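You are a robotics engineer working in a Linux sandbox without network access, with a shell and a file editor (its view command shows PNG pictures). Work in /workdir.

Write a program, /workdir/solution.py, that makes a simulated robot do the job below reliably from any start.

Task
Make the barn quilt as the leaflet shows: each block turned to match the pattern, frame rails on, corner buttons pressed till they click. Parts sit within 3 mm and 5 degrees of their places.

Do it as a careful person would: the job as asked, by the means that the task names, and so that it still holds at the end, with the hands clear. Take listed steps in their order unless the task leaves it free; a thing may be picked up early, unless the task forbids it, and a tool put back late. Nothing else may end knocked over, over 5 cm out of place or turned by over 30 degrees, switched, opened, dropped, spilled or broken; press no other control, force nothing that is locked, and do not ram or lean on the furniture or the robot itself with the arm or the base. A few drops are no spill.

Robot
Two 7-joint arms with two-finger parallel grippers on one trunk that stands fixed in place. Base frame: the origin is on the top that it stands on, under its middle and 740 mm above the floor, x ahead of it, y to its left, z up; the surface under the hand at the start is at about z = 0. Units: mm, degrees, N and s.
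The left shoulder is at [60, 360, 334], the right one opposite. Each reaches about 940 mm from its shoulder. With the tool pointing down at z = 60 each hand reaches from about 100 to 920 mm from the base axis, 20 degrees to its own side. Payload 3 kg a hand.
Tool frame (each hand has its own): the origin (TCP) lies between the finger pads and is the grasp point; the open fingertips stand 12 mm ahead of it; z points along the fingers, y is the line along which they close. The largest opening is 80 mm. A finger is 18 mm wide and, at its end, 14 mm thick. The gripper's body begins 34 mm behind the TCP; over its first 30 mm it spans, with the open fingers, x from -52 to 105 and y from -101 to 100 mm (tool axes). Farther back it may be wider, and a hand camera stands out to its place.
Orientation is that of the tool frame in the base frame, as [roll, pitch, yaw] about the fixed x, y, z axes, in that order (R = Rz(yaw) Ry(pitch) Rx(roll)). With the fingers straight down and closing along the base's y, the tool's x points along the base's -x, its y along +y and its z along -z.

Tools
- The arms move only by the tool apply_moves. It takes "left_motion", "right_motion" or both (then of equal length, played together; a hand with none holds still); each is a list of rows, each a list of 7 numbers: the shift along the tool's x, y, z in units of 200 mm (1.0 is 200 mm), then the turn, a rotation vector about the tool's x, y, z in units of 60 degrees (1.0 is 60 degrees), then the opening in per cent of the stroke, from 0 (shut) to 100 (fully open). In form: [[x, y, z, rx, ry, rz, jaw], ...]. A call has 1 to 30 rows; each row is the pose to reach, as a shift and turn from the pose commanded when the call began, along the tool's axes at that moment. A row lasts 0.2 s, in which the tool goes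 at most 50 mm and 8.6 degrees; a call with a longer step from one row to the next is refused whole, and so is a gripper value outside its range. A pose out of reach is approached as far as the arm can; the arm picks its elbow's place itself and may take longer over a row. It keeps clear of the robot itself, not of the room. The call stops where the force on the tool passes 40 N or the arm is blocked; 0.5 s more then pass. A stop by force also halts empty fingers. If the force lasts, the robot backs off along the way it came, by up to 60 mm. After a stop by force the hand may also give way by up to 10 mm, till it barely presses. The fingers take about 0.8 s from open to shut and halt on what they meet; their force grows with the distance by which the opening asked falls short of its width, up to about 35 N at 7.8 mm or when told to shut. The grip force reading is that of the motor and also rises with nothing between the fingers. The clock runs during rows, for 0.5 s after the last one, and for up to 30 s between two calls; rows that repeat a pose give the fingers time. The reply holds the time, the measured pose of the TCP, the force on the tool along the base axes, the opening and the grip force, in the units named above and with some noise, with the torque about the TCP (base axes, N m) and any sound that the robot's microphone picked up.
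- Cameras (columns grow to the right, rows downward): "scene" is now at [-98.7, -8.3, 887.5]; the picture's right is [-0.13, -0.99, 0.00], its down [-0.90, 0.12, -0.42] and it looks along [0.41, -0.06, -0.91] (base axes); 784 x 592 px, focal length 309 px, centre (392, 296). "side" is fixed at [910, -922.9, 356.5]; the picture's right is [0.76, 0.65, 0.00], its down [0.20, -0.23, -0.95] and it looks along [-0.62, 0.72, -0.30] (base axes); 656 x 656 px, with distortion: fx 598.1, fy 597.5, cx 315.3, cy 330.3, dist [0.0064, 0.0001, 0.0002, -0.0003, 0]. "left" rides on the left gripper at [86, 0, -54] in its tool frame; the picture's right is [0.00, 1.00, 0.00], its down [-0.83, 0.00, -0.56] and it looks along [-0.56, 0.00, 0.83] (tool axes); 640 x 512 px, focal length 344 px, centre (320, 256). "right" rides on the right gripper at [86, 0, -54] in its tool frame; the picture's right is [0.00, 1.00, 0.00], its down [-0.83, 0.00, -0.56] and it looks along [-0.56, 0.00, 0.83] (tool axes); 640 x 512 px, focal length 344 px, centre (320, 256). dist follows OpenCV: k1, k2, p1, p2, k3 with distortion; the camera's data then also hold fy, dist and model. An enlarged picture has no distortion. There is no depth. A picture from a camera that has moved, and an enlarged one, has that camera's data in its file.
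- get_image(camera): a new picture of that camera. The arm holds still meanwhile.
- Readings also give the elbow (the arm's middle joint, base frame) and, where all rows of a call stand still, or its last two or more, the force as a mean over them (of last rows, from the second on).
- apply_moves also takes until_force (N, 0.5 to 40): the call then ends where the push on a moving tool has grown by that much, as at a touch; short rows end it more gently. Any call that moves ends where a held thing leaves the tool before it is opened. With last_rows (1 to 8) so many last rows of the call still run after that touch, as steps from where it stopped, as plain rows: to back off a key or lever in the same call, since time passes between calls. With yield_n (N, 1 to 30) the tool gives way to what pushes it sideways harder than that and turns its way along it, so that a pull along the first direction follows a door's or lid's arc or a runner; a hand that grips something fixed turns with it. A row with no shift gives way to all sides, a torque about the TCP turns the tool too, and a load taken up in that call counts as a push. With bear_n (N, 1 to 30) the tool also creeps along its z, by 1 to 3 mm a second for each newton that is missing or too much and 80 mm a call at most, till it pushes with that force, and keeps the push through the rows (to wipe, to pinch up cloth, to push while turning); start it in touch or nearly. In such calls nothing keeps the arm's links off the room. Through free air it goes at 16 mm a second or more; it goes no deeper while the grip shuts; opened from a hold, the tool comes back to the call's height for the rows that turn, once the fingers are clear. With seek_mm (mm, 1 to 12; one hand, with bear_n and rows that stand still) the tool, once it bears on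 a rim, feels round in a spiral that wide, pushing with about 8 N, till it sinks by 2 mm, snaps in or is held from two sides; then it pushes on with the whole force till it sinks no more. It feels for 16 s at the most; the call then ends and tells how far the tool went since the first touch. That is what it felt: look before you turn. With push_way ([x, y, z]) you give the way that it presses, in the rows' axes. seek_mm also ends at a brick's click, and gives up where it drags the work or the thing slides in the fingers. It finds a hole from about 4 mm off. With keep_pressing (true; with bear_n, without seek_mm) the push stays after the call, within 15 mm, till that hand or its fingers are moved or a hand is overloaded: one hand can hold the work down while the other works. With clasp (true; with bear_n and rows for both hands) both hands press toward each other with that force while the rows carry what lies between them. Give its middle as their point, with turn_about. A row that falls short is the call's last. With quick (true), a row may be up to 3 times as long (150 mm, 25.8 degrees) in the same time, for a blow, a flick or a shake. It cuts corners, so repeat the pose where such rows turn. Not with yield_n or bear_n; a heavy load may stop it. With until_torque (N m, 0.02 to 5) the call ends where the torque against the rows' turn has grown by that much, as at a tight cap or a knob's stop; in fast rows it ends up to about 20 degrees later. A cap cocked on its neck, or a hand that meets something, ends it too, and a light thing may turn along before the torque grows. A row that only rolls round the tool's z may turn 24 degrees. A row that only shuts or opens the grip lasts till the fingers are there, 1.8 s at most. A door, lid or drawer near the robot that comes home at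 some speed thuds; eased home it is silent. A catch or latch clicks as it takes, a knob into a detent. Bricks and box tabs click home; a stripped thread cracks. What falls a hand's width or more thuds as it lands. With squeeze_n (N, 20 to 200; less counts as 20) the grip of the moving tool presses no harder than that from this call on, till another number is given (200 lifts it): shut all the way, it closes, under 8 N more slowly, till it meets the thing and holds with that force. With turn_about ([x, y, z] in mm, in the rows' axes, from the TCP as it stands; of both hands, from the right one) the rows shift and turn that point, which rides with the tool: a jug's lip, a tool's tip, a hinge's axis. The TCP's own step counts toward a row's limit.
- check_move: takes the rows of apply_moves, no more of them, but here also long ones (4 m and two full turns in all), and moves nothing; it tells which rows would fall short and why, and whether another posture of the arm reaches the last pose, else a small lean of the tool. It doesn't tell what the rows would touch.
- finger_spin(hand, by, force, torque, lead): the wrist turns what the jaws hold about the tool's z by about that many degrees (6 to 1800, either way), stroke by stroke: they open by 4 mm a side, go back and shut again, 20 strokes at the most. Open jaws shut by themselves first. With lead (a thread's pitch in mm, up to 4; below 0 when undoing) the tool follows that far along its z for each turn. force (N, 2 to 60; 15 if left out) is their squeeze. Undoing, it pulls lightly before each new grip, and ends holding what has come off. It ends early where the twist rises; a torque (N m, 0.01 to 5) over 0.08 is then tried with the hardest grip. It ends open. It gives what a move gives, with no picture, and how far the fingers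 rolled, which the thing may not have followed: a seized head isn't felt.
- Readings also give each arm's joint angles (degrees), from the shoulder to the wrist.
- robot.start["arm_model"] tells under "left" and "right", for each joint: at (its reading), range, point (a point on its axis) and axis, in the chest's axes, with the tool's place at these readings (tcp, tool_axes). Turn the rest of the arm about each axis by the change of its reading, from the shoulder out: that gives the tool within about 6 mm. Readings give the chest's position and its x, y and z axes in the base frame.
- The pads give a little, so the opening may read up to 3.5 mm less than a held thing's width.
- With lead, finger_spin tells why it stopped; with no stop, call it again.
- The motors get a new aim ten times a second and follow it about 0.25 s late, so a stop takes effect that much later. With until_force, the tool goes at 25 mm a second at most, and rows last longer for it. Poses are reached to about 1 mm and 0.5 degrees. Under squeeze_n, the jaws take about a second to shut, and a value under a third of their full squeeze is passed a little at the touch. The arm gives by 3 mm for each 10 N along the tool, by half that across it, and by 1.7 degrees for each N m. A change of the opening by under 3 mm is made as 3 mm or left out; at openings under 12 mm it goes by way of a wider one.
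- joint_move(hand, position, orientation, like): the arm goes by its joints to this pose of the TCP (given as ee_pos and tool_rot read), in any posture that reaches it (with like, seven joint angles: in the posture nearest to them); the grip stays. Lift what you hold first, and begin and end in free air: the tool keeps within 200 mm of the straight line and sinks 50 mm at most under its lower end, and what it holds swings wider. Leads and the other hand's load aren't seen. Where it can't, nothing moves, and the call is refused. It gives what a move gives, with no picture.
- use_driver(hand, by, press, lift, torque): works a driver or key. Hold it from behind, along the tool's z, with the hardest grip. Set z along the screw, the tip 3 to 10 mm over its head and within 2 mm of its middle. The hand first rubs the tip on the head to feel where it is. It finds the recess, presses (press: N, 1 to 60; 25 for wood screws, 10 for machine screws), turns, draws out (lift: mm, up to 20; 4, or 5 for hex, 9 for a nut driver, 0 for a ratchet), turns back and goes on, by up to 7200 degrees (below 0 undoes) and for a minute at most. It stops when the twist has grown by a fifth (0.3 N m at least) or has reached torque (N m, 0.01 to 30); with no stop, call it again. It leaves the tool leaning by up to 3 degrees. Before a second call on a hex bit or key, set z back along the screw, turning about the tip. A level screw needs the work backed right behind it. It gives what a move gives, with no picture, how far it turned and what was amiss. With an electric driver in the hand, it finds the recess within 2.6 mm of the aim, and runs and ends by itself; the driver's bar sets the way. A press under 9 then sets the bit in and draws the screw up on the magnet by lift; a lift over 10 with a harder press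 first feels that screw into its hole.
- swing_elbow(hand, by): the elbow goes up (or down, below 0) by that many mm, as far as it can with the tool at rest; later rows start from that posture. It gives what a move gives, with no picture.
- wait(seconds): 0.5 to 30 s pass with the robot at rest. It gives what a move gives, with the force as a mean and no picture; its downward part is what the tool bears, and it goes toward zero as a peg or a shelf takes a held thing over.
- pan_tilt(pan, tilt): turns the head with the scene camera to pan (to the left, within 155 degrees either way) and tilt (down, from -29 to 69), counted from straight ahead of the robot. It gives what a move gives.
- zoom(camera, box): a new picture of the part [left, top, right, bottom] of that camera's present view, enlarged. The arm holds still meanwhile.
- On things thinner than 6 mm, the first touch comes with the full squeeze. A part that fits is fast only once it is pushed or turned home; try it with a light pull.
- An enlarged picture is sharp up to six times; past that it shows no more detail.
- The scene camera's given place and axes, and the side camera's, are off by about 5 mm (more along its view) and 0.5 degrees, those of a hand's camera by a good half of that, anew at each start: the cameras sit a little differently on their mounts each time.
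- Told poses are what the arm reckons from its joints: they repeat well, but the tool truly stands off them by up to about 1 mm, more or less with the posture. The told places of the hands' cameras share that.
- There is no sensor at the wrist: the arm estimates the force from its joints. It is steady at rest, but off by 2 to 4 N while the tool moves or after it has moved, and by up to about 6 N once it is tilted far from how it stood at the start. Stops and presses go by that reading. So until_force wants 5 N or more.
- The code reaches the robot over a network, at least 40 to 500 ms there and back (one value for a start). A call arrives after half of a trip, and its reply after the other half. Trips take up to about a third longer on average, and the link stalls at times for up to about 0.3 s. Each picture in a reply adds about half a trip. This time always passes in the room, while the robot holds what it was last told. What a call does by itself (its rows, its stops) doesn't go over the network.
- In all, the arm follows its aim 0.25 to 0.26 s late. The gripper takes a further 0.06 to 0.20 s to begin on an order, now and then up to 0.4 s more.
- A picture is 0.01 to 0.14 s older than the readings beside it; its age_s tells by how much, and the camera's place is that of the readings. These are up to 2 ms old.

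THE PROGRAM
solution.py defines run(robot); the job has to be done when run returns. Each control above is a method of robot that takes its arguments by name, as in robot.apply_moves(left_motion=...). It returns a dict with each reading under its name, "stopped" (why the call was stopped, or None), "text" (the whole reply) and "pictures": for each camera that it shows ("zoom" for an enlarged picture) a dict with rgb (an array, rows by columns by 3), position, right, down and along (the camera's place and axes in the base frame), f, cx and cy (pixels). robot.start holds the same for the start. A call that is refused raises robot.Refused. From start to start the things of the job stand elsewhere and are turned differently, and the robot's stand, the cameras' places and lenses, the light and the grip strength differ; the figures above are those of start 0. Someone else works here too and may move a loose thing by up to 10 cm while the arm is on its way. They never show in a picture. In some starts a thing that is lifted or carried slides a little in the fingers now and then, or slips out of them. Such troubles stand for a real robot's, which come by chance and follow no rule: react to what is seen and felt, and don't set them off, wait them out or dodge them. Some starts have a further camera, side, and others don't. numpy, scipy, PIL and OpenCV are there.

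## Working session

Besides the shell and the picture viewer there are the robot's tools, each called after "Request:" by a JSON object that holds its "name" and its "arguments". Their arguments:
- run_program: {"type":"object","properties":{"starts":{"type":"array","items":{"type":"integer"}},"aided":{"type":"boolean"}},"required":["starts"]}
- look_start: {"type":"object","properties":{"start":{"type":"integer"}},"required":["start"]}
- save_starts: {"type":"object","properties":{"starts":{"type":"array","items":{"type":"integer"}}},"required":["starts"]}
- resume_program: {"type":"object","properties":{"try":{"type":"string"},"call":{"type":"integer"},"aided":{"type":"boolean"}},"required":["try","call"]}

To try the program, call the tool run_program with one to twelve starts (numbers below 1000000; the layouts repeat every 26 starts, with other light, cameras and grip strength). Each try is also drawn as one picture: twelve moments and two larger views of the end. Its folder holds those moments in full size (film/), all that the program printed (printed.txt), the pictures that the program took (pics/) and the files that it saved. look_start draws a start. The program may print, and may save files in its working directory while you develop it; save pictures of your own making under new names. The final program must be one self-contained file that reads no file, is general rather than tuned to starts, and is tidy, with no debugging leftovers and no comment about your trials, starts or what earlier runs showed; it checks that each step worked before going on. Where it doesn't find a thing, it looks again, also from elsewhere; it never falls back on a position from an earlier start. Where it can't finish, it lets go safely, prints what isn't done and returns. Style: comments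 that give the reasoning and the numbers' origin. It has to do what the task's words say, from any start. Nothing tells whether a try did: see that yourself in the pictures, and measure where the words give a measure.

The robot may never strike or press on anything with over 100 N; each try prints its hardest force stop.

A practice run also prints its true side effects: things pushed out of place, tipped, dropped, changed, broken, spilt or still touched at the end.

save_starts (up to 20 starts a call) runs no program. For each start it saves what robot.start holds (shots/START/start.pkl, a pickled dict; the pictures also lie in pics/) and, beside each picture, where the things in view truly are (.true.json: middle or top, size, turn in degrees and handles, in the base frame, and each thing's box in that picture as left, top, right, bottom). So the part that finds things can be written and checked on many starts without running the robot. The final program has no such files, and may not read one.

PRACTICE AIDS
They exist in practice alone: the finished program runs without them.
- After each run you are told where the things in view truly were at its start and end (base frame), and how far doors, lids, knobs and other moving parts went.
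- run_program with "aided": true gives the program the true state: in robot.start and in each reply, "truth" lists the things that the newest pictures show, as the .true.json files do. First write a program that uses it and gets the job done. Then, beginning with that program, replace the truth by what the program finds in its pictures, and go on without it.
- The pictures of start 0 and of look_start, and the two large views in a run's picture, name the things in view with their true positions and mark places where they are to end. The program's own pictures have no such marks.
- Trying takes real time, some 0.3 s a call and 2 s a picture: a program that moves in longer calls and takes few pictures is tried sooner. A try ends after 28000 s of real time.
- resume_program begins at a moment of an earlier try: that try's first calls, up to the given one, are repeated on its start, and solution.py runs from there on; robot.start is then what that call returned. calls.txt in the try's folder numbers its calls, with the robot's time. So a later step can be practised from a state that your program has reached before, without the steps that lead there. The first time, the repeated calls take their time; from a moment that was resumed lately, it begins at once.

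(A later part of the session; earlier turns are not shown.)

View /workdir/dev/a.png

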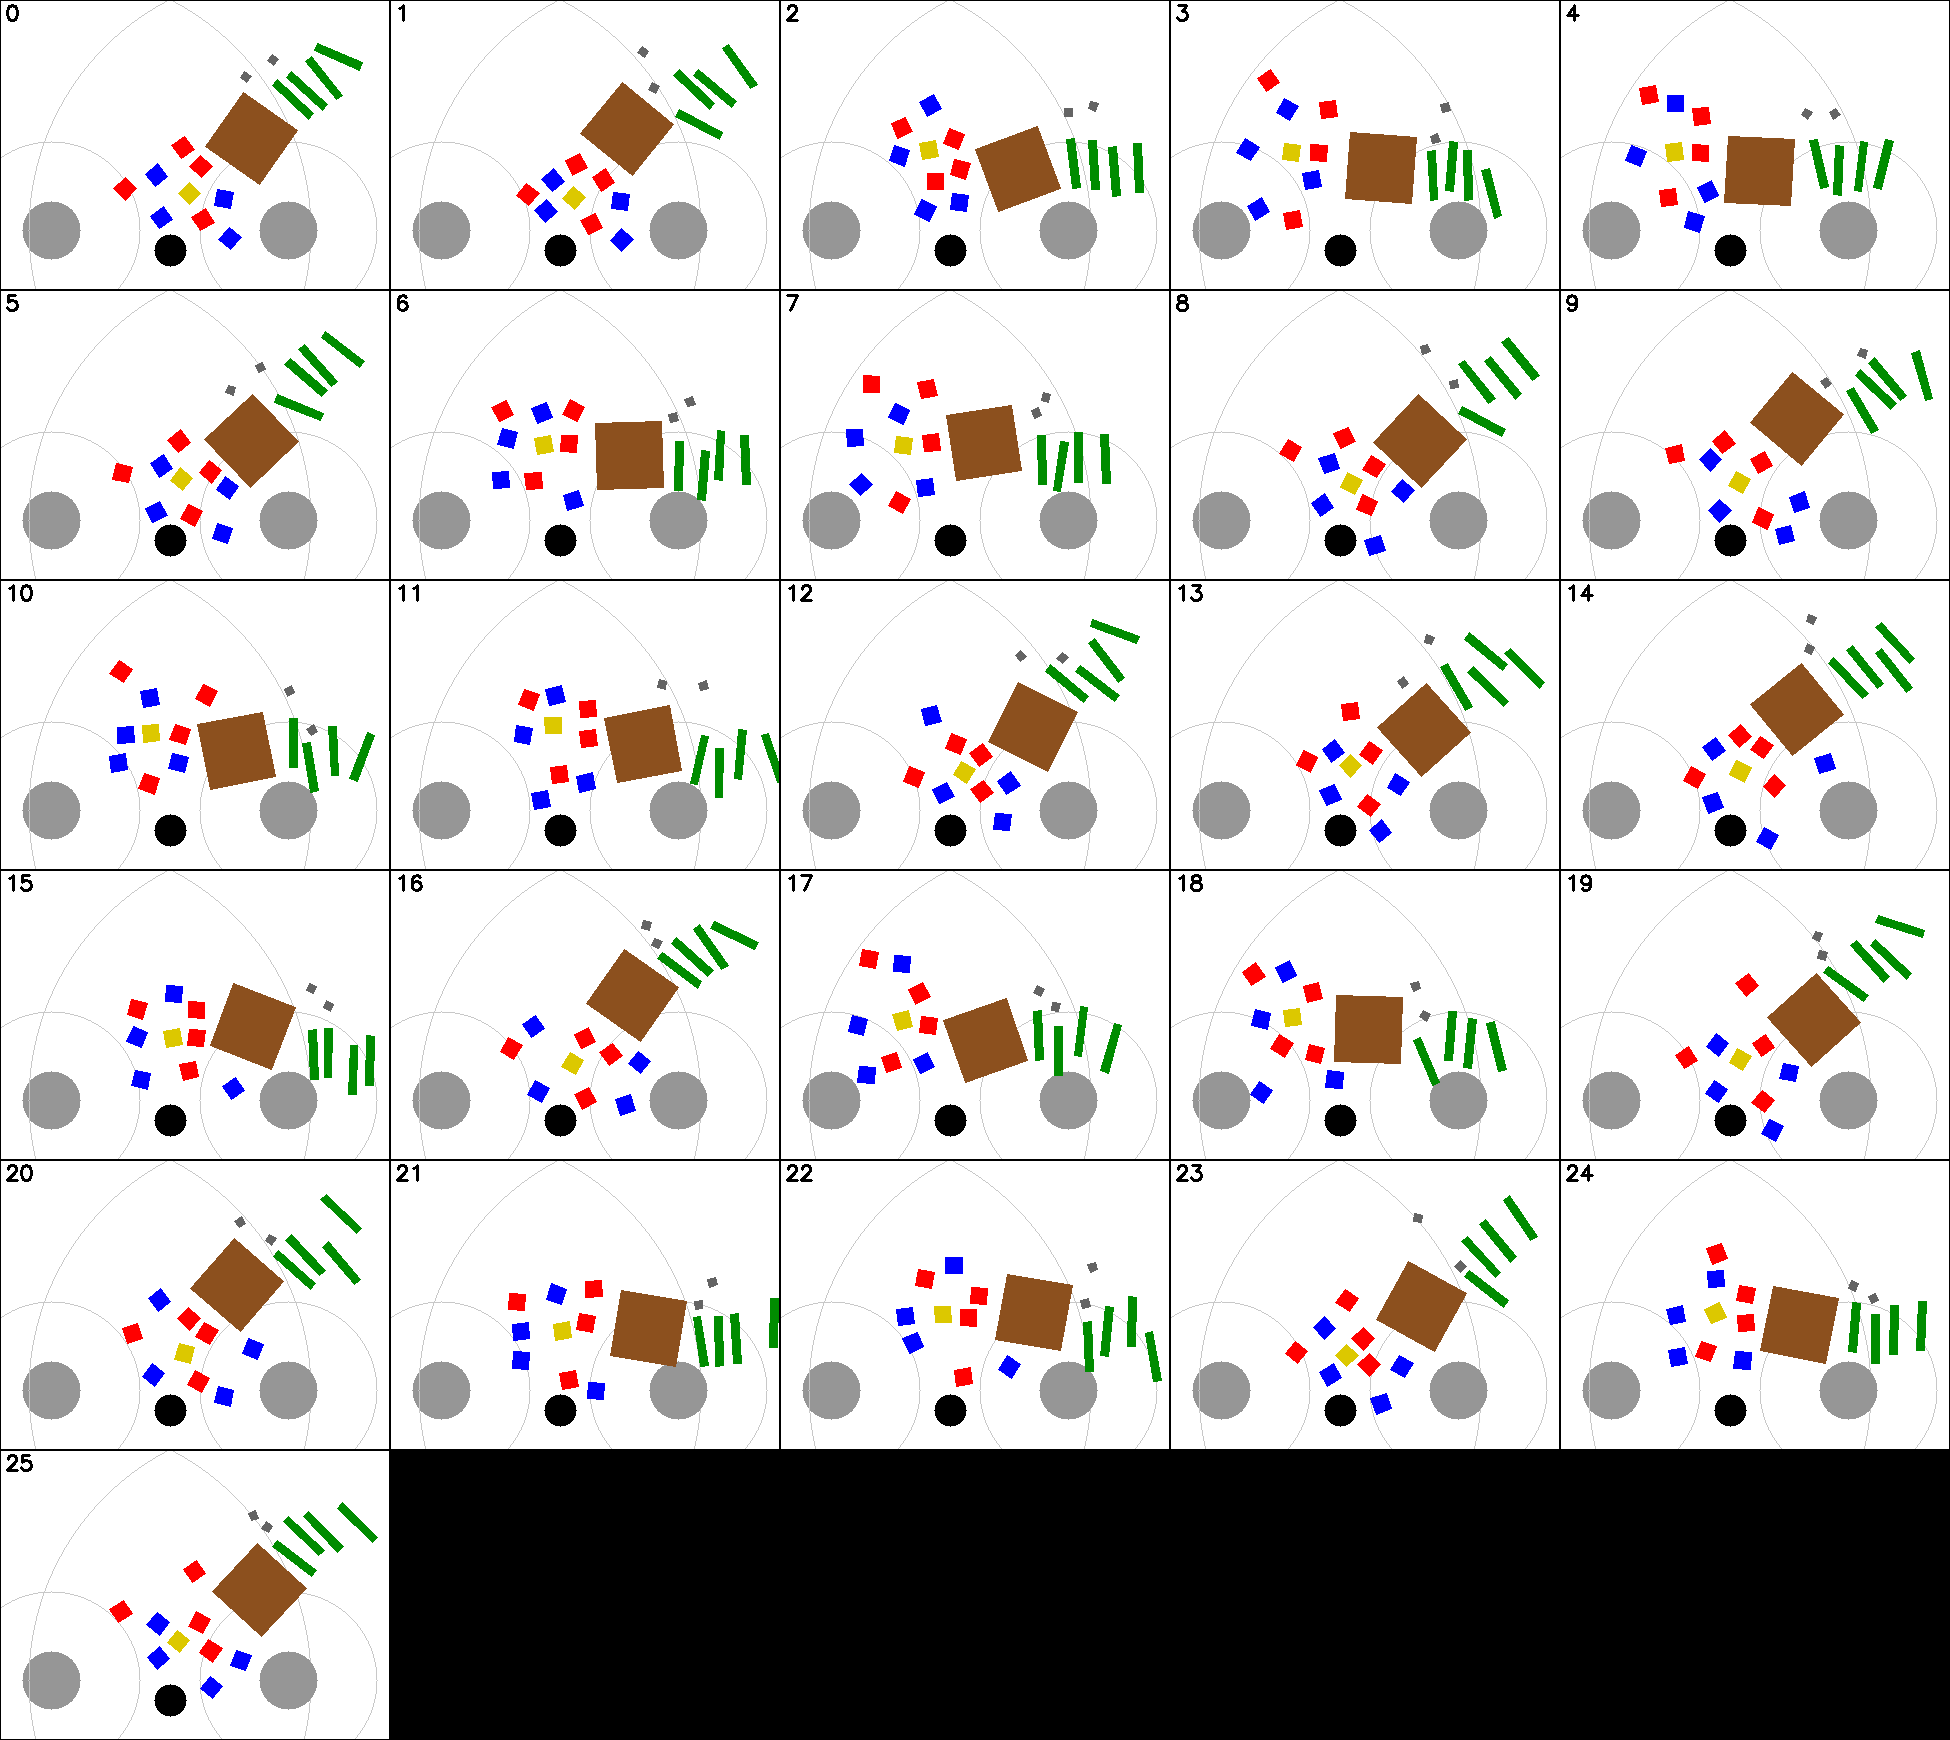

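View /workdir/dev/b.png

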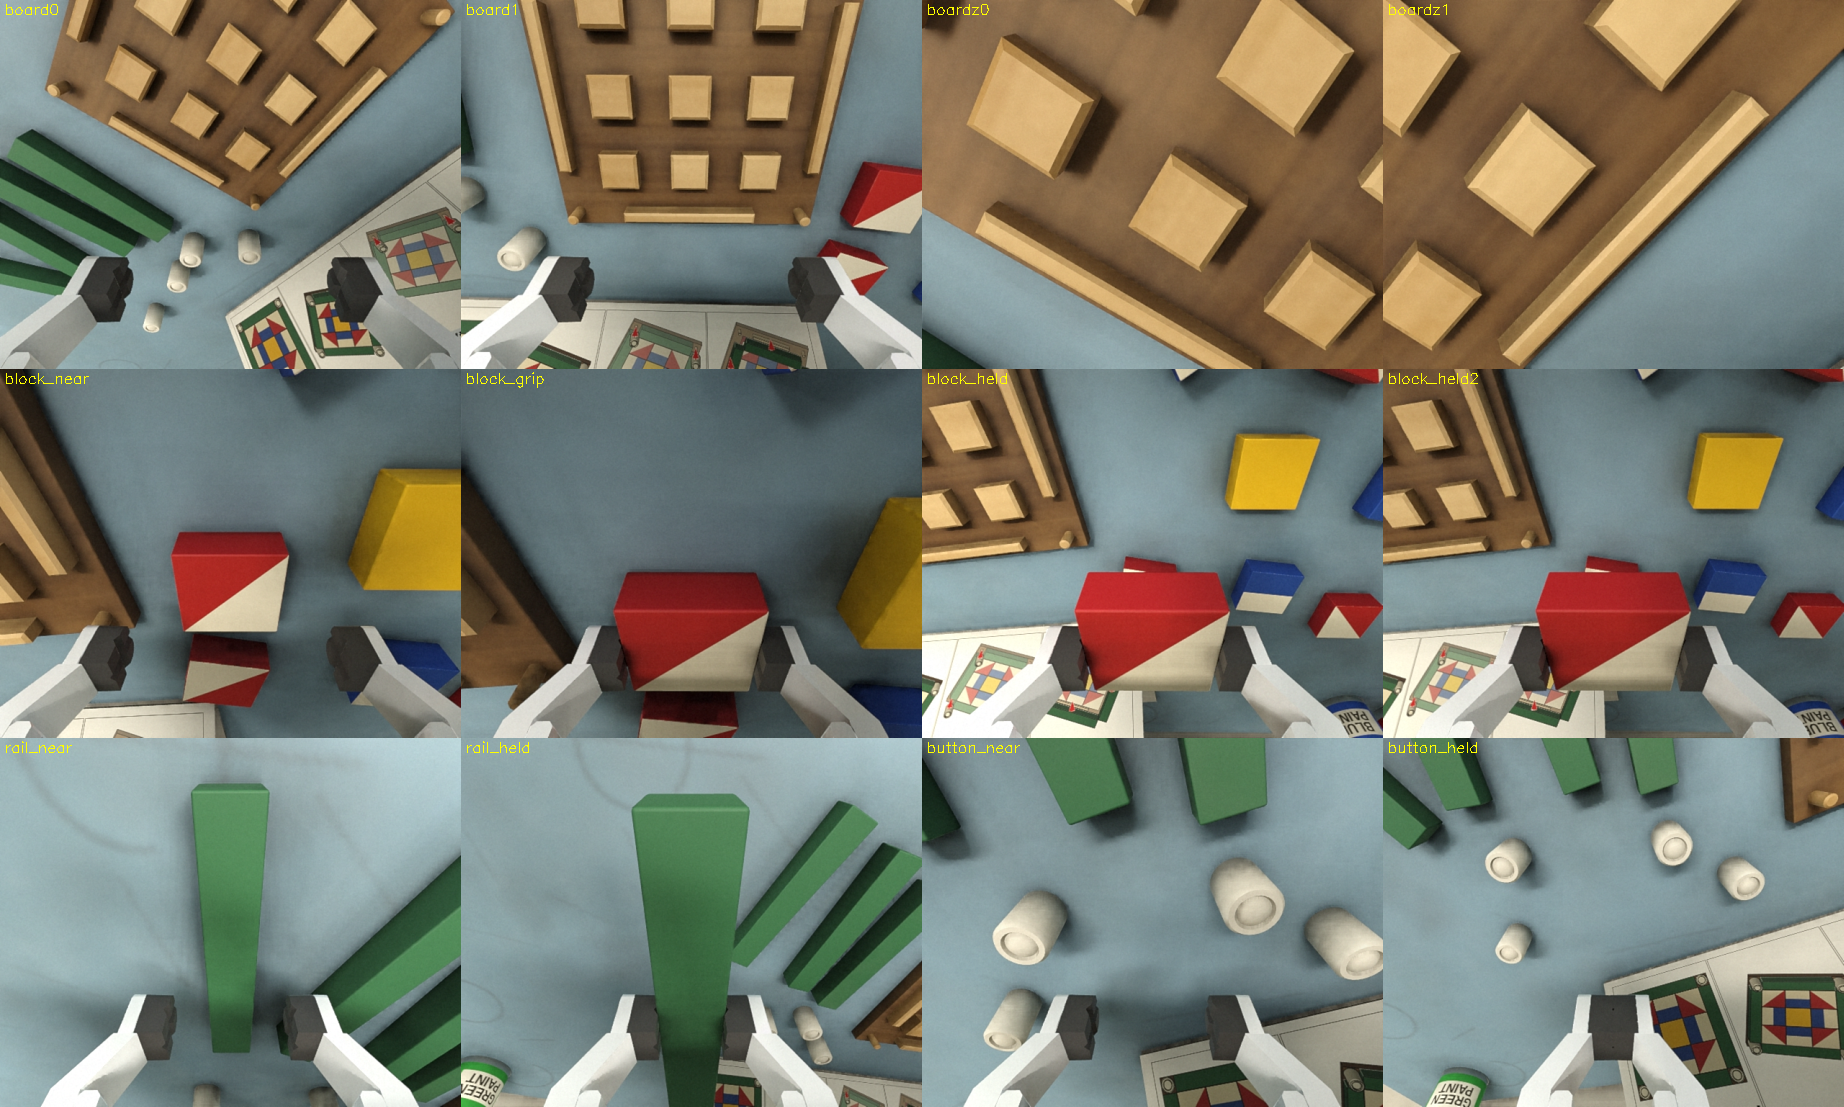

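```bash
cd /workdir; cat > dev/col.py <<'E'
import pickle,glob,numpy as np,cv2,sys
sys.path.insert(0,'dev')
from sph0 import proj
rows=[]
fs=sorted(glob.glob('runs/008_start*/z?.pkl'))+sorted(glob.glob('runs/005_start0/*.pkl'))
d=pickle.load(open(fs[0],'rb'));print(d['truth'][:3] if isinstance(d['truth'],list) else d['truth']);print({k:(v if k!='rgb' else v.shape) for k,v in d['pic'].items()})
# chroma histograms per picture
tiles=[]
for f in fs[:24:1]+fs[24:48:2]:
    p=pickle.load(open(f,'rb'))['pic'];im=cv2.GaussianBlur(p['rgb'].astype(np.float32),(0,0),1)+6
    L=np.log(im);a=L[...,0]-L[...,1];b=L[...,2]-L[...,1]
    k=70;u=np.clip(((a+1.3)*k).astype(int),0,229);v=np.clip(((1.1-b)*k).astype(int),0,229)
    H=np.zeros((230,230));np.add.at(H,(v,u),1);C=np.zeros((230,230,3));np.add.at(C,(v,u),im.reshape(*a.shape,3))
    C=C/np.maximum(H,1)[...,None];w=np.clip(np.log1p(H)/5,0,1)[...,None]
    t=(np.clip(C*1.3,0,255)*w).astype(np.uint8)[:,:,::-1].copy()
    cv2.line(t,(int(1.3*k),0),(int(1.3*k),229),(60,60,60));cv2.line(t,(0,int(1.1*k)),(229,int(1.1*k)),(60,60,60))
    m=(b>0)&(b<0.45)&(a<-0.08)&(a>-0.5);g=(abs(a)<0.2)&(abs(b)<0.25)&(a>b-0.05)&(im[...,1]>120)
    print(f[5:],np.round([np.median(a[m]),np.median(b[m])],3),np.round([np.std(a[m]),np.std(b[m])],3),np.median(im[m],0).round(),np.round([np.median(a[g]),np.median(b[g])],3))
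    cv2.putText(t,f[9:-4],(2,12),0,0.4,(255,255,255));tiles.append(t)
cv2.imwrite('dev/a.png',np.vstack([np.hstack(tiles[i:i+6]) for i in range(0,36,6)]))
E
python dev/col.py
```

```text
[{'name': 'quilt backing board', 'centre': [338.0, -248.0, 14.0], 'size': [200.0, 200.0, 28.0], 'yaw': -35.0, 'tilt': 0, 'foot_top_z': [0.0, 28.0]}, {'name': 'yellow block', 'centre': [171.0, -59.0, 10.0], 'size': [49.0, 49.0, 20.0], 'yaw': -43.0, 'tilt': 0, 'foot_top_z': [0.0, 20.0]}, {'name': 'blue striped block', 'centre': [154.0, -164.0, 10.0], 'size': [49.0, 49.0, 20.0], 'yaw': 79.0, 'tilt': 0, 'foot_top_z': [0.0, 20.0]}]
{'position': array([-101. ,  -15.8,  886.8]), 'right': array([-0.2592, -0.9658,  0.    ]), 'down': array([-0.8816,  0.2367, -0.4083]), 'along': array([ 0.3943, -0.1059, -0.9128]), 'f': 973.4, 'cx': 535.3, 'cy': 240.9, 'age_s': 0.052, 'rgb': (592, 784, 3)}
008_start0/zl.pkl [-0.168  0.025] [0.021 0.028] [100. 118. 121.] [ 0.023 -0.104]
008_start0/zr.pkl [-0.151  0.022] [0.02  0.031] [128. 149. 152.] [-0.001 -0.055]
008_start1/zl.pkl [-0.094  0.05 ] [0.017 0.044] [110. 121. 127.] [ 0.098 -0.093]
008_start1/zr.pkl [-0.099  0.058] [0.019 0.081] [ 94. 104. 110.] [ 0.055 -0.03 ]
008_start10/zl.pkl [-0.091  0.008] [0.014 0.041] [126. 138. 140.] [ 0.093 -0.129]
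008_start10/zr.pkl [-0.101  0.007] [0.015 0.065] [88. 98. 99.] [ 0.082 -0.07 ]
008_start11/zl.pkl [-0.164  0.048] [0.018 0.024] [115. 135. 143.] [ 0.024 -0.088]
008_start11/zr.pkl [-0.189  0.05 ] [0.02  0.028] [72. 87. 92.] [ 0.017 -0.036]
008_start12/zl.pkl [-0.106  0.013] [0.016 0.03 ] [114. 127. 128.] [ 0.089 -0.131]
008_start12/zr.pkl [-0.095  0.01 ] [0.014 0.03 ] [128. 140. 142.] [ 0.056 -0.069]
008_start2/zl.pkl [-0.15   0.033] [0.02 0.03] [118. 137. 142.] [ 0.039 -0.118]
008_start2/zr.pkl [-0.174  0.03 ] [0.02  0.039] [74. 88. 91.] [ 0.03 -0.06]
008_start4/zl.pkl [-0.211  0.097] [0.029 0.025] [121. 149. 165.] [-0.018 -0.049]
008_start4/zr.pkl [-0.24   0.094] [0.03  0.026] [ 72.  92. 101.] [-0.025  0.012]
008_start5/zl.pkl [-0.19   0.035] [0.029 0.038] [ 97. 118. 122.] [ 0.015 -0.117]
008_start5/zr.pkl [-0.166  0.02 ] [0.025 0.039] [124. 145. 148.] [-0.013 -0.039]
008_start6/zl.pkl [-0.188  0.019] [0.02  0.025] [ 99. 120. 122.] [ 0.006 -0.121]
008_start6/zr.pkl [-0.211  0.02 ] [0.018 0.033] [69. 85. 87.] [ 0.    -0.062]
008_start7/zl.pkl [-0.188  0.057] [0.024 0.036] [115. 139. 149.] [ 0.009 -0.092]
008_start7/zr.pkl [-0.211  0.046] [0.021 0.039] [73. 91. 95.] [-0.001 -0.044]
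008_start8/zl.pkl [-0.177  0.019] [0.022 0.028] [ 97. 116. 118.] [ 0.018 -0.115]
008_start8/zr.pkl [-0.159  0.021] [0.017 0.033] [133. 155. 158.] [-0.    -0.079]
008_start9/zl.pkl [-0.198  0.05 ] [0.023 0.029] [77. 94. 99.] [ 0.017 -0.092]
008_start9/zr.pkl [-0.176  0.053] [0.02  0.022] [111. 132. 139.] [ 0.002 -0.066]
005_start0/block_full.pkl [-0.197  0.018] [0.021 0.019] [109. 133. 135.] [-0.027 -0.075]
005_start0/block_held.pkl [-0.154  0.024] [0.018 0.026] [119. 138. 141.] [ 0.009 -0.078]
005_start0/block_near.pkl [-0.156  0.028] [0.02 0.02] [103. 119. 123.] [ 0.021 -0.09 ]
005_start0/block_under.pkl [-0.226  0.018] [0.017 0.008] [68. 85. 87.] [-0.021 -0.055]
005_start0/board1.pkl [-0.15   0.026] [0.018 0.012] [119. 138. 142.] [ 0.006 -0.096]
005_start0/board3.pkl [-0.152  0.029] [0.023 0.034] [118. 137. 142.] [ 0.015 -0.098]
005_start0/boardz0.pkl [-0.137  0.022] [0.011 0.005] [147. 168. 172.] [ 0.024 -0.082]
005_start0/button_full.pkl [-0.197  0.018] [0.021 0.019] [109. 132. 135.] [-0.028 -0.073]
005_start0/button_held.pkl [-0.15   0.022] [0.014 0.035] [139. 162. 165.] [ 0.016 -0.103]
005_start0/button_near.pkl [-0.151  0.024] [0.014 0.014] [134. 155. 159.] [ 0.012 -0.107]
005_start0/button_under.pkl [-0.213  0.027] [0.016 0.009] [ 82. 101. 104.] [-0.032 -0.054]
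005_start0/rail_grip.pkl [-0.135  0.012] [0.015 0.006] [152. 173. 175.] [-0.018 -0.029]
```

View /workdir/dev/a.png

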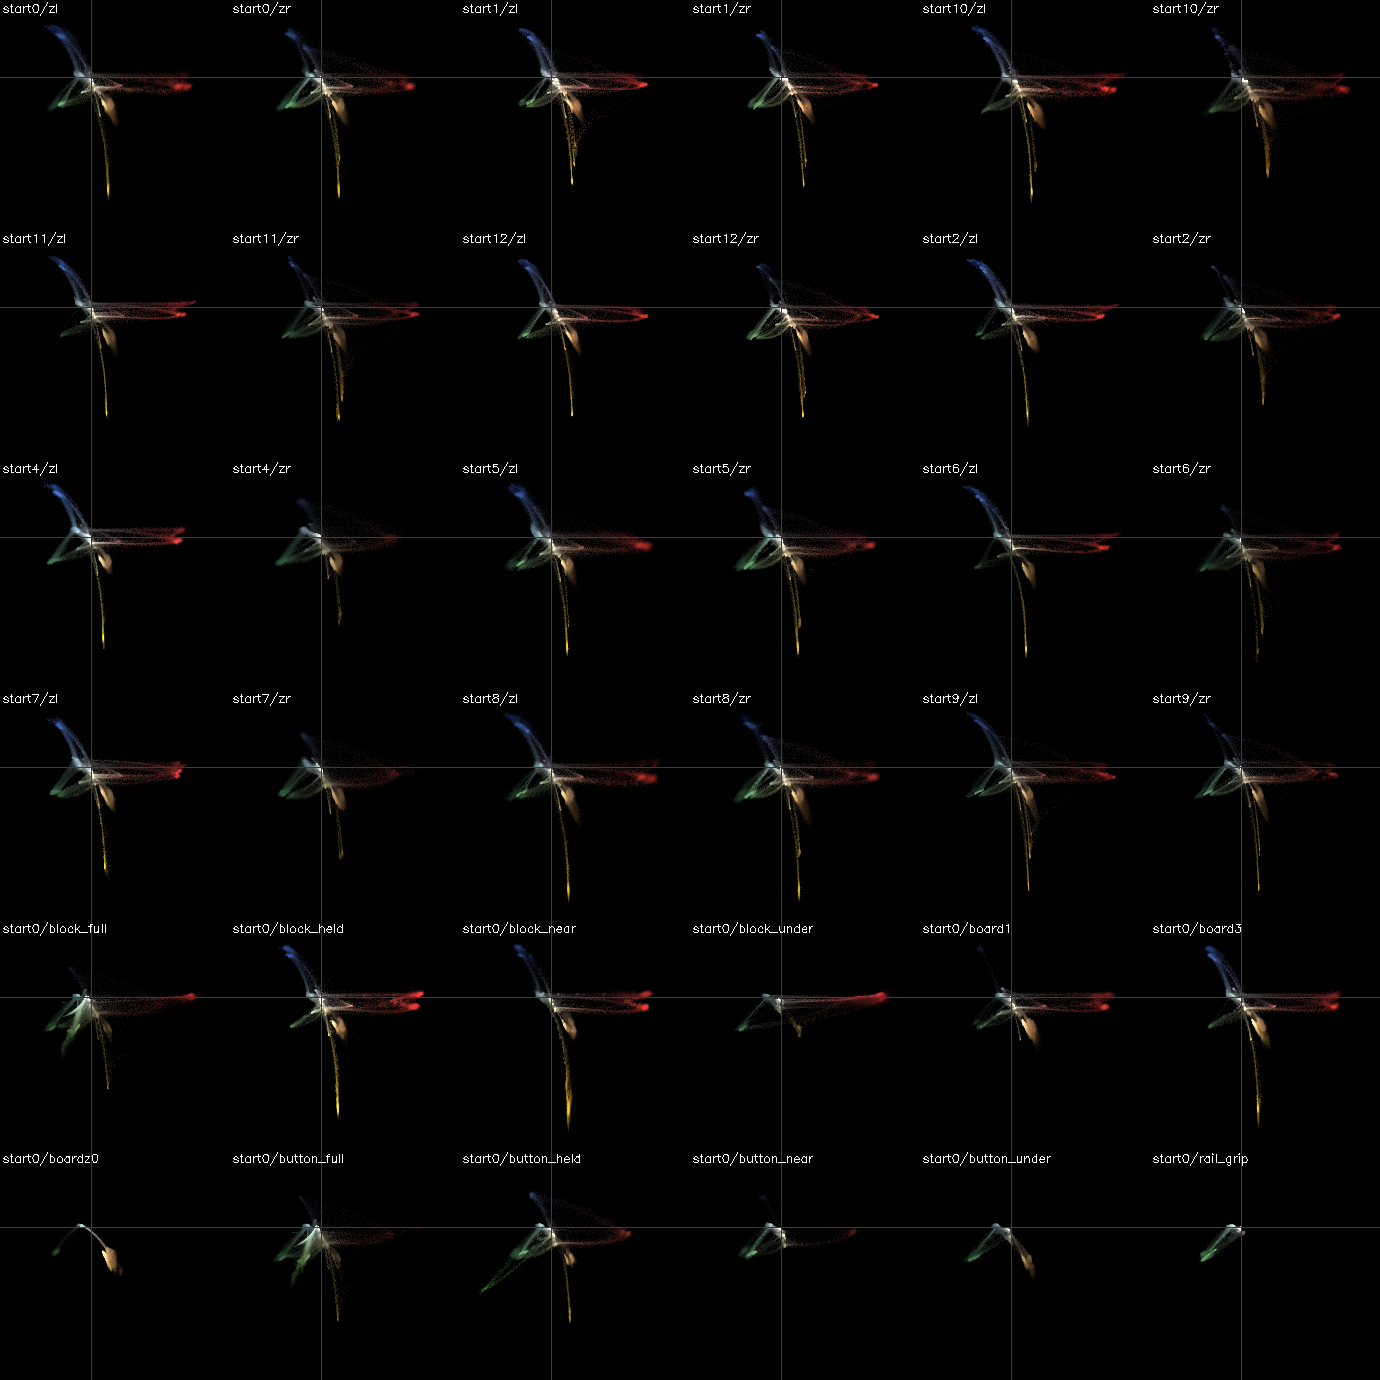

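```bash
mkdir -p /workdir/src; cd /workdir; cat > dev/col2.py <<'E'
import pickle,glob,numpy as np,cv2,sys
sys.path.insert(0,'dev')
from sph0 import proj
# class chroma relative to the table, sampled at true places
out={}
for f in sorted(glob.glob('runs/008_start*/z?.pkl'))+sorted(glob.glob('runs/005_start0/*.pkl')):
    d=pickle.load(open(f,'rb'));p=d['pic'];im=cv2.GaussianBlur(p['rgb'].astype(np.float32),(0,0),1)+6
    L=np.log(im);a=L[...,0]-L[...,1];b=L[...,2]-L[...,1]
    m=(b>-0.03)&(b<0.2)&(a<-0.07)&(a>-0.35);t=np.array([np.median(a[m]),np.median(b[m])]);g=np.median(im[m][:,1])
    A=a-t[0];B=b-t[1]
    for n,mm in dict(white=(abs(A-.2)<.12)&(abs(B+.15)<.12),wood=(abs(A-.5)<.2)&(abs(B+.5)<.3),yellow=(B<-1.1),red=A>1,blue=B>.4,green=(A<-.12)&(B<-.2),table=(abs(A)<.1)&(abs(B)<.15)).items():
        mm=cv2.erode(mm.astype(np.uint8),np.ones((7,7)))>0
        if mm.sum()>300: out.setdefault((n,f[5:8]),[]).append(np.c_[A[mm],B[mm],im[mm][:,1]/g][::max(1,mm.sum()//500)])
for k in sorted(out):
    v=np.vstack(out[k]);print(k,*[np.percentile(v[:,i],[1,10,50,90,99]).round(2) for i in range(3)])
E
python dev/col2.py; python dev/mont.py dev/a.png 3 1 runs/005_start0/{block_under,rail_under,button_under,board2,board3,board4}.png
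```

```text
('blue', '005') [-0.37 -0.34 -0.28 -0.13 -0.1 ] [0.42 0.45 0.63 0.68 0.71] [0.24 0.27 0.38 0.54 0.61]
('blue', '008') [-0.34 -0.3  -0.24 -0.21 -0.16] [0.48 0.52 0.56 0.6  0.67] [0.26 0.34 0.56 0.66 0.7 ]
('green', '005') [-0.42 -0.39 -0.32 -0.24 -0.19] [-0.67 -0.48 -0.42 -0.37 -0.33] [0.21 0.31 0.64 0.88 1.15]
('green', '008') [-0.43 -0.36 -0.3  -0.25 -0.19] [-0.5  -0.47 -0.42 -0.38 -0.34] [0.27 0.4  0.67 1.15 1.27]
('red', '005') [1.14 1.19 1.47 1.6  1.69] [-0.2  -0.17 -0.1   0.01  0.04] [0.1  0.19 0.28 0.38 0.49]
('red', '008') [1.27 1.4  1.46 1.57 1.66] [-0.21 -0.18 -0.15 -0.12  0.  ] [0.24 0.26 0.35 0.41 0.43]
('table', '005') [-0.04 -0.02 -0.    0.02  0.04] [-0.04 -0.01  0.    0.01  0.02] [0.5  0.72 1.   1.16 1.4 ]
('table', '008') [-0.05 -0.02  0.    0.03  0.06] [-0.05 -0.02 -0.    0.02  0.05] [0.49 0.76 1.01 1.28 1.59]
('white', '005') [0.11 0.13 0.17 0.2  0.23] [-0.23 -0.15 -0.1  -0.05 -0.04] [0.27 0.46 1.22 1.79 2.27]
('white', '008') [0.11 0.14 0.19 0.22 0.24] [-0.22 -0.18 -0.1  -0.06 -0.04] [0.42 0.91 1.5  2.22 2.68]
('wood', '005') [0.31 0.35 0.43 0.48 0.5 ] [-0.61 -0.53 -0.44 -0.38 -0.29] [0.24 0.35 0.61 1.08 1.52]
('wood', '008') [0.32 0.36 0.45 0.5  0.53] [-0.62 -0.52 -0.44 -0.38 -0.3 ] [0.25 0.38 0.61 1.16 1.54]
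('yellow', '005') [0.37 0.39 0.41 0.45 0.46] [-1.76 -1.66 -1.54 -1.25 -1.21] [0.59 0.6  1.   1.36 1.46]
('yellow', '008') [0.38 0.38 0.41 0.49 0.52] [-1.83 -1.75 -1.56 -1.35 -1.25] [0.85 0.93 1.29 1.37 1.56]
```

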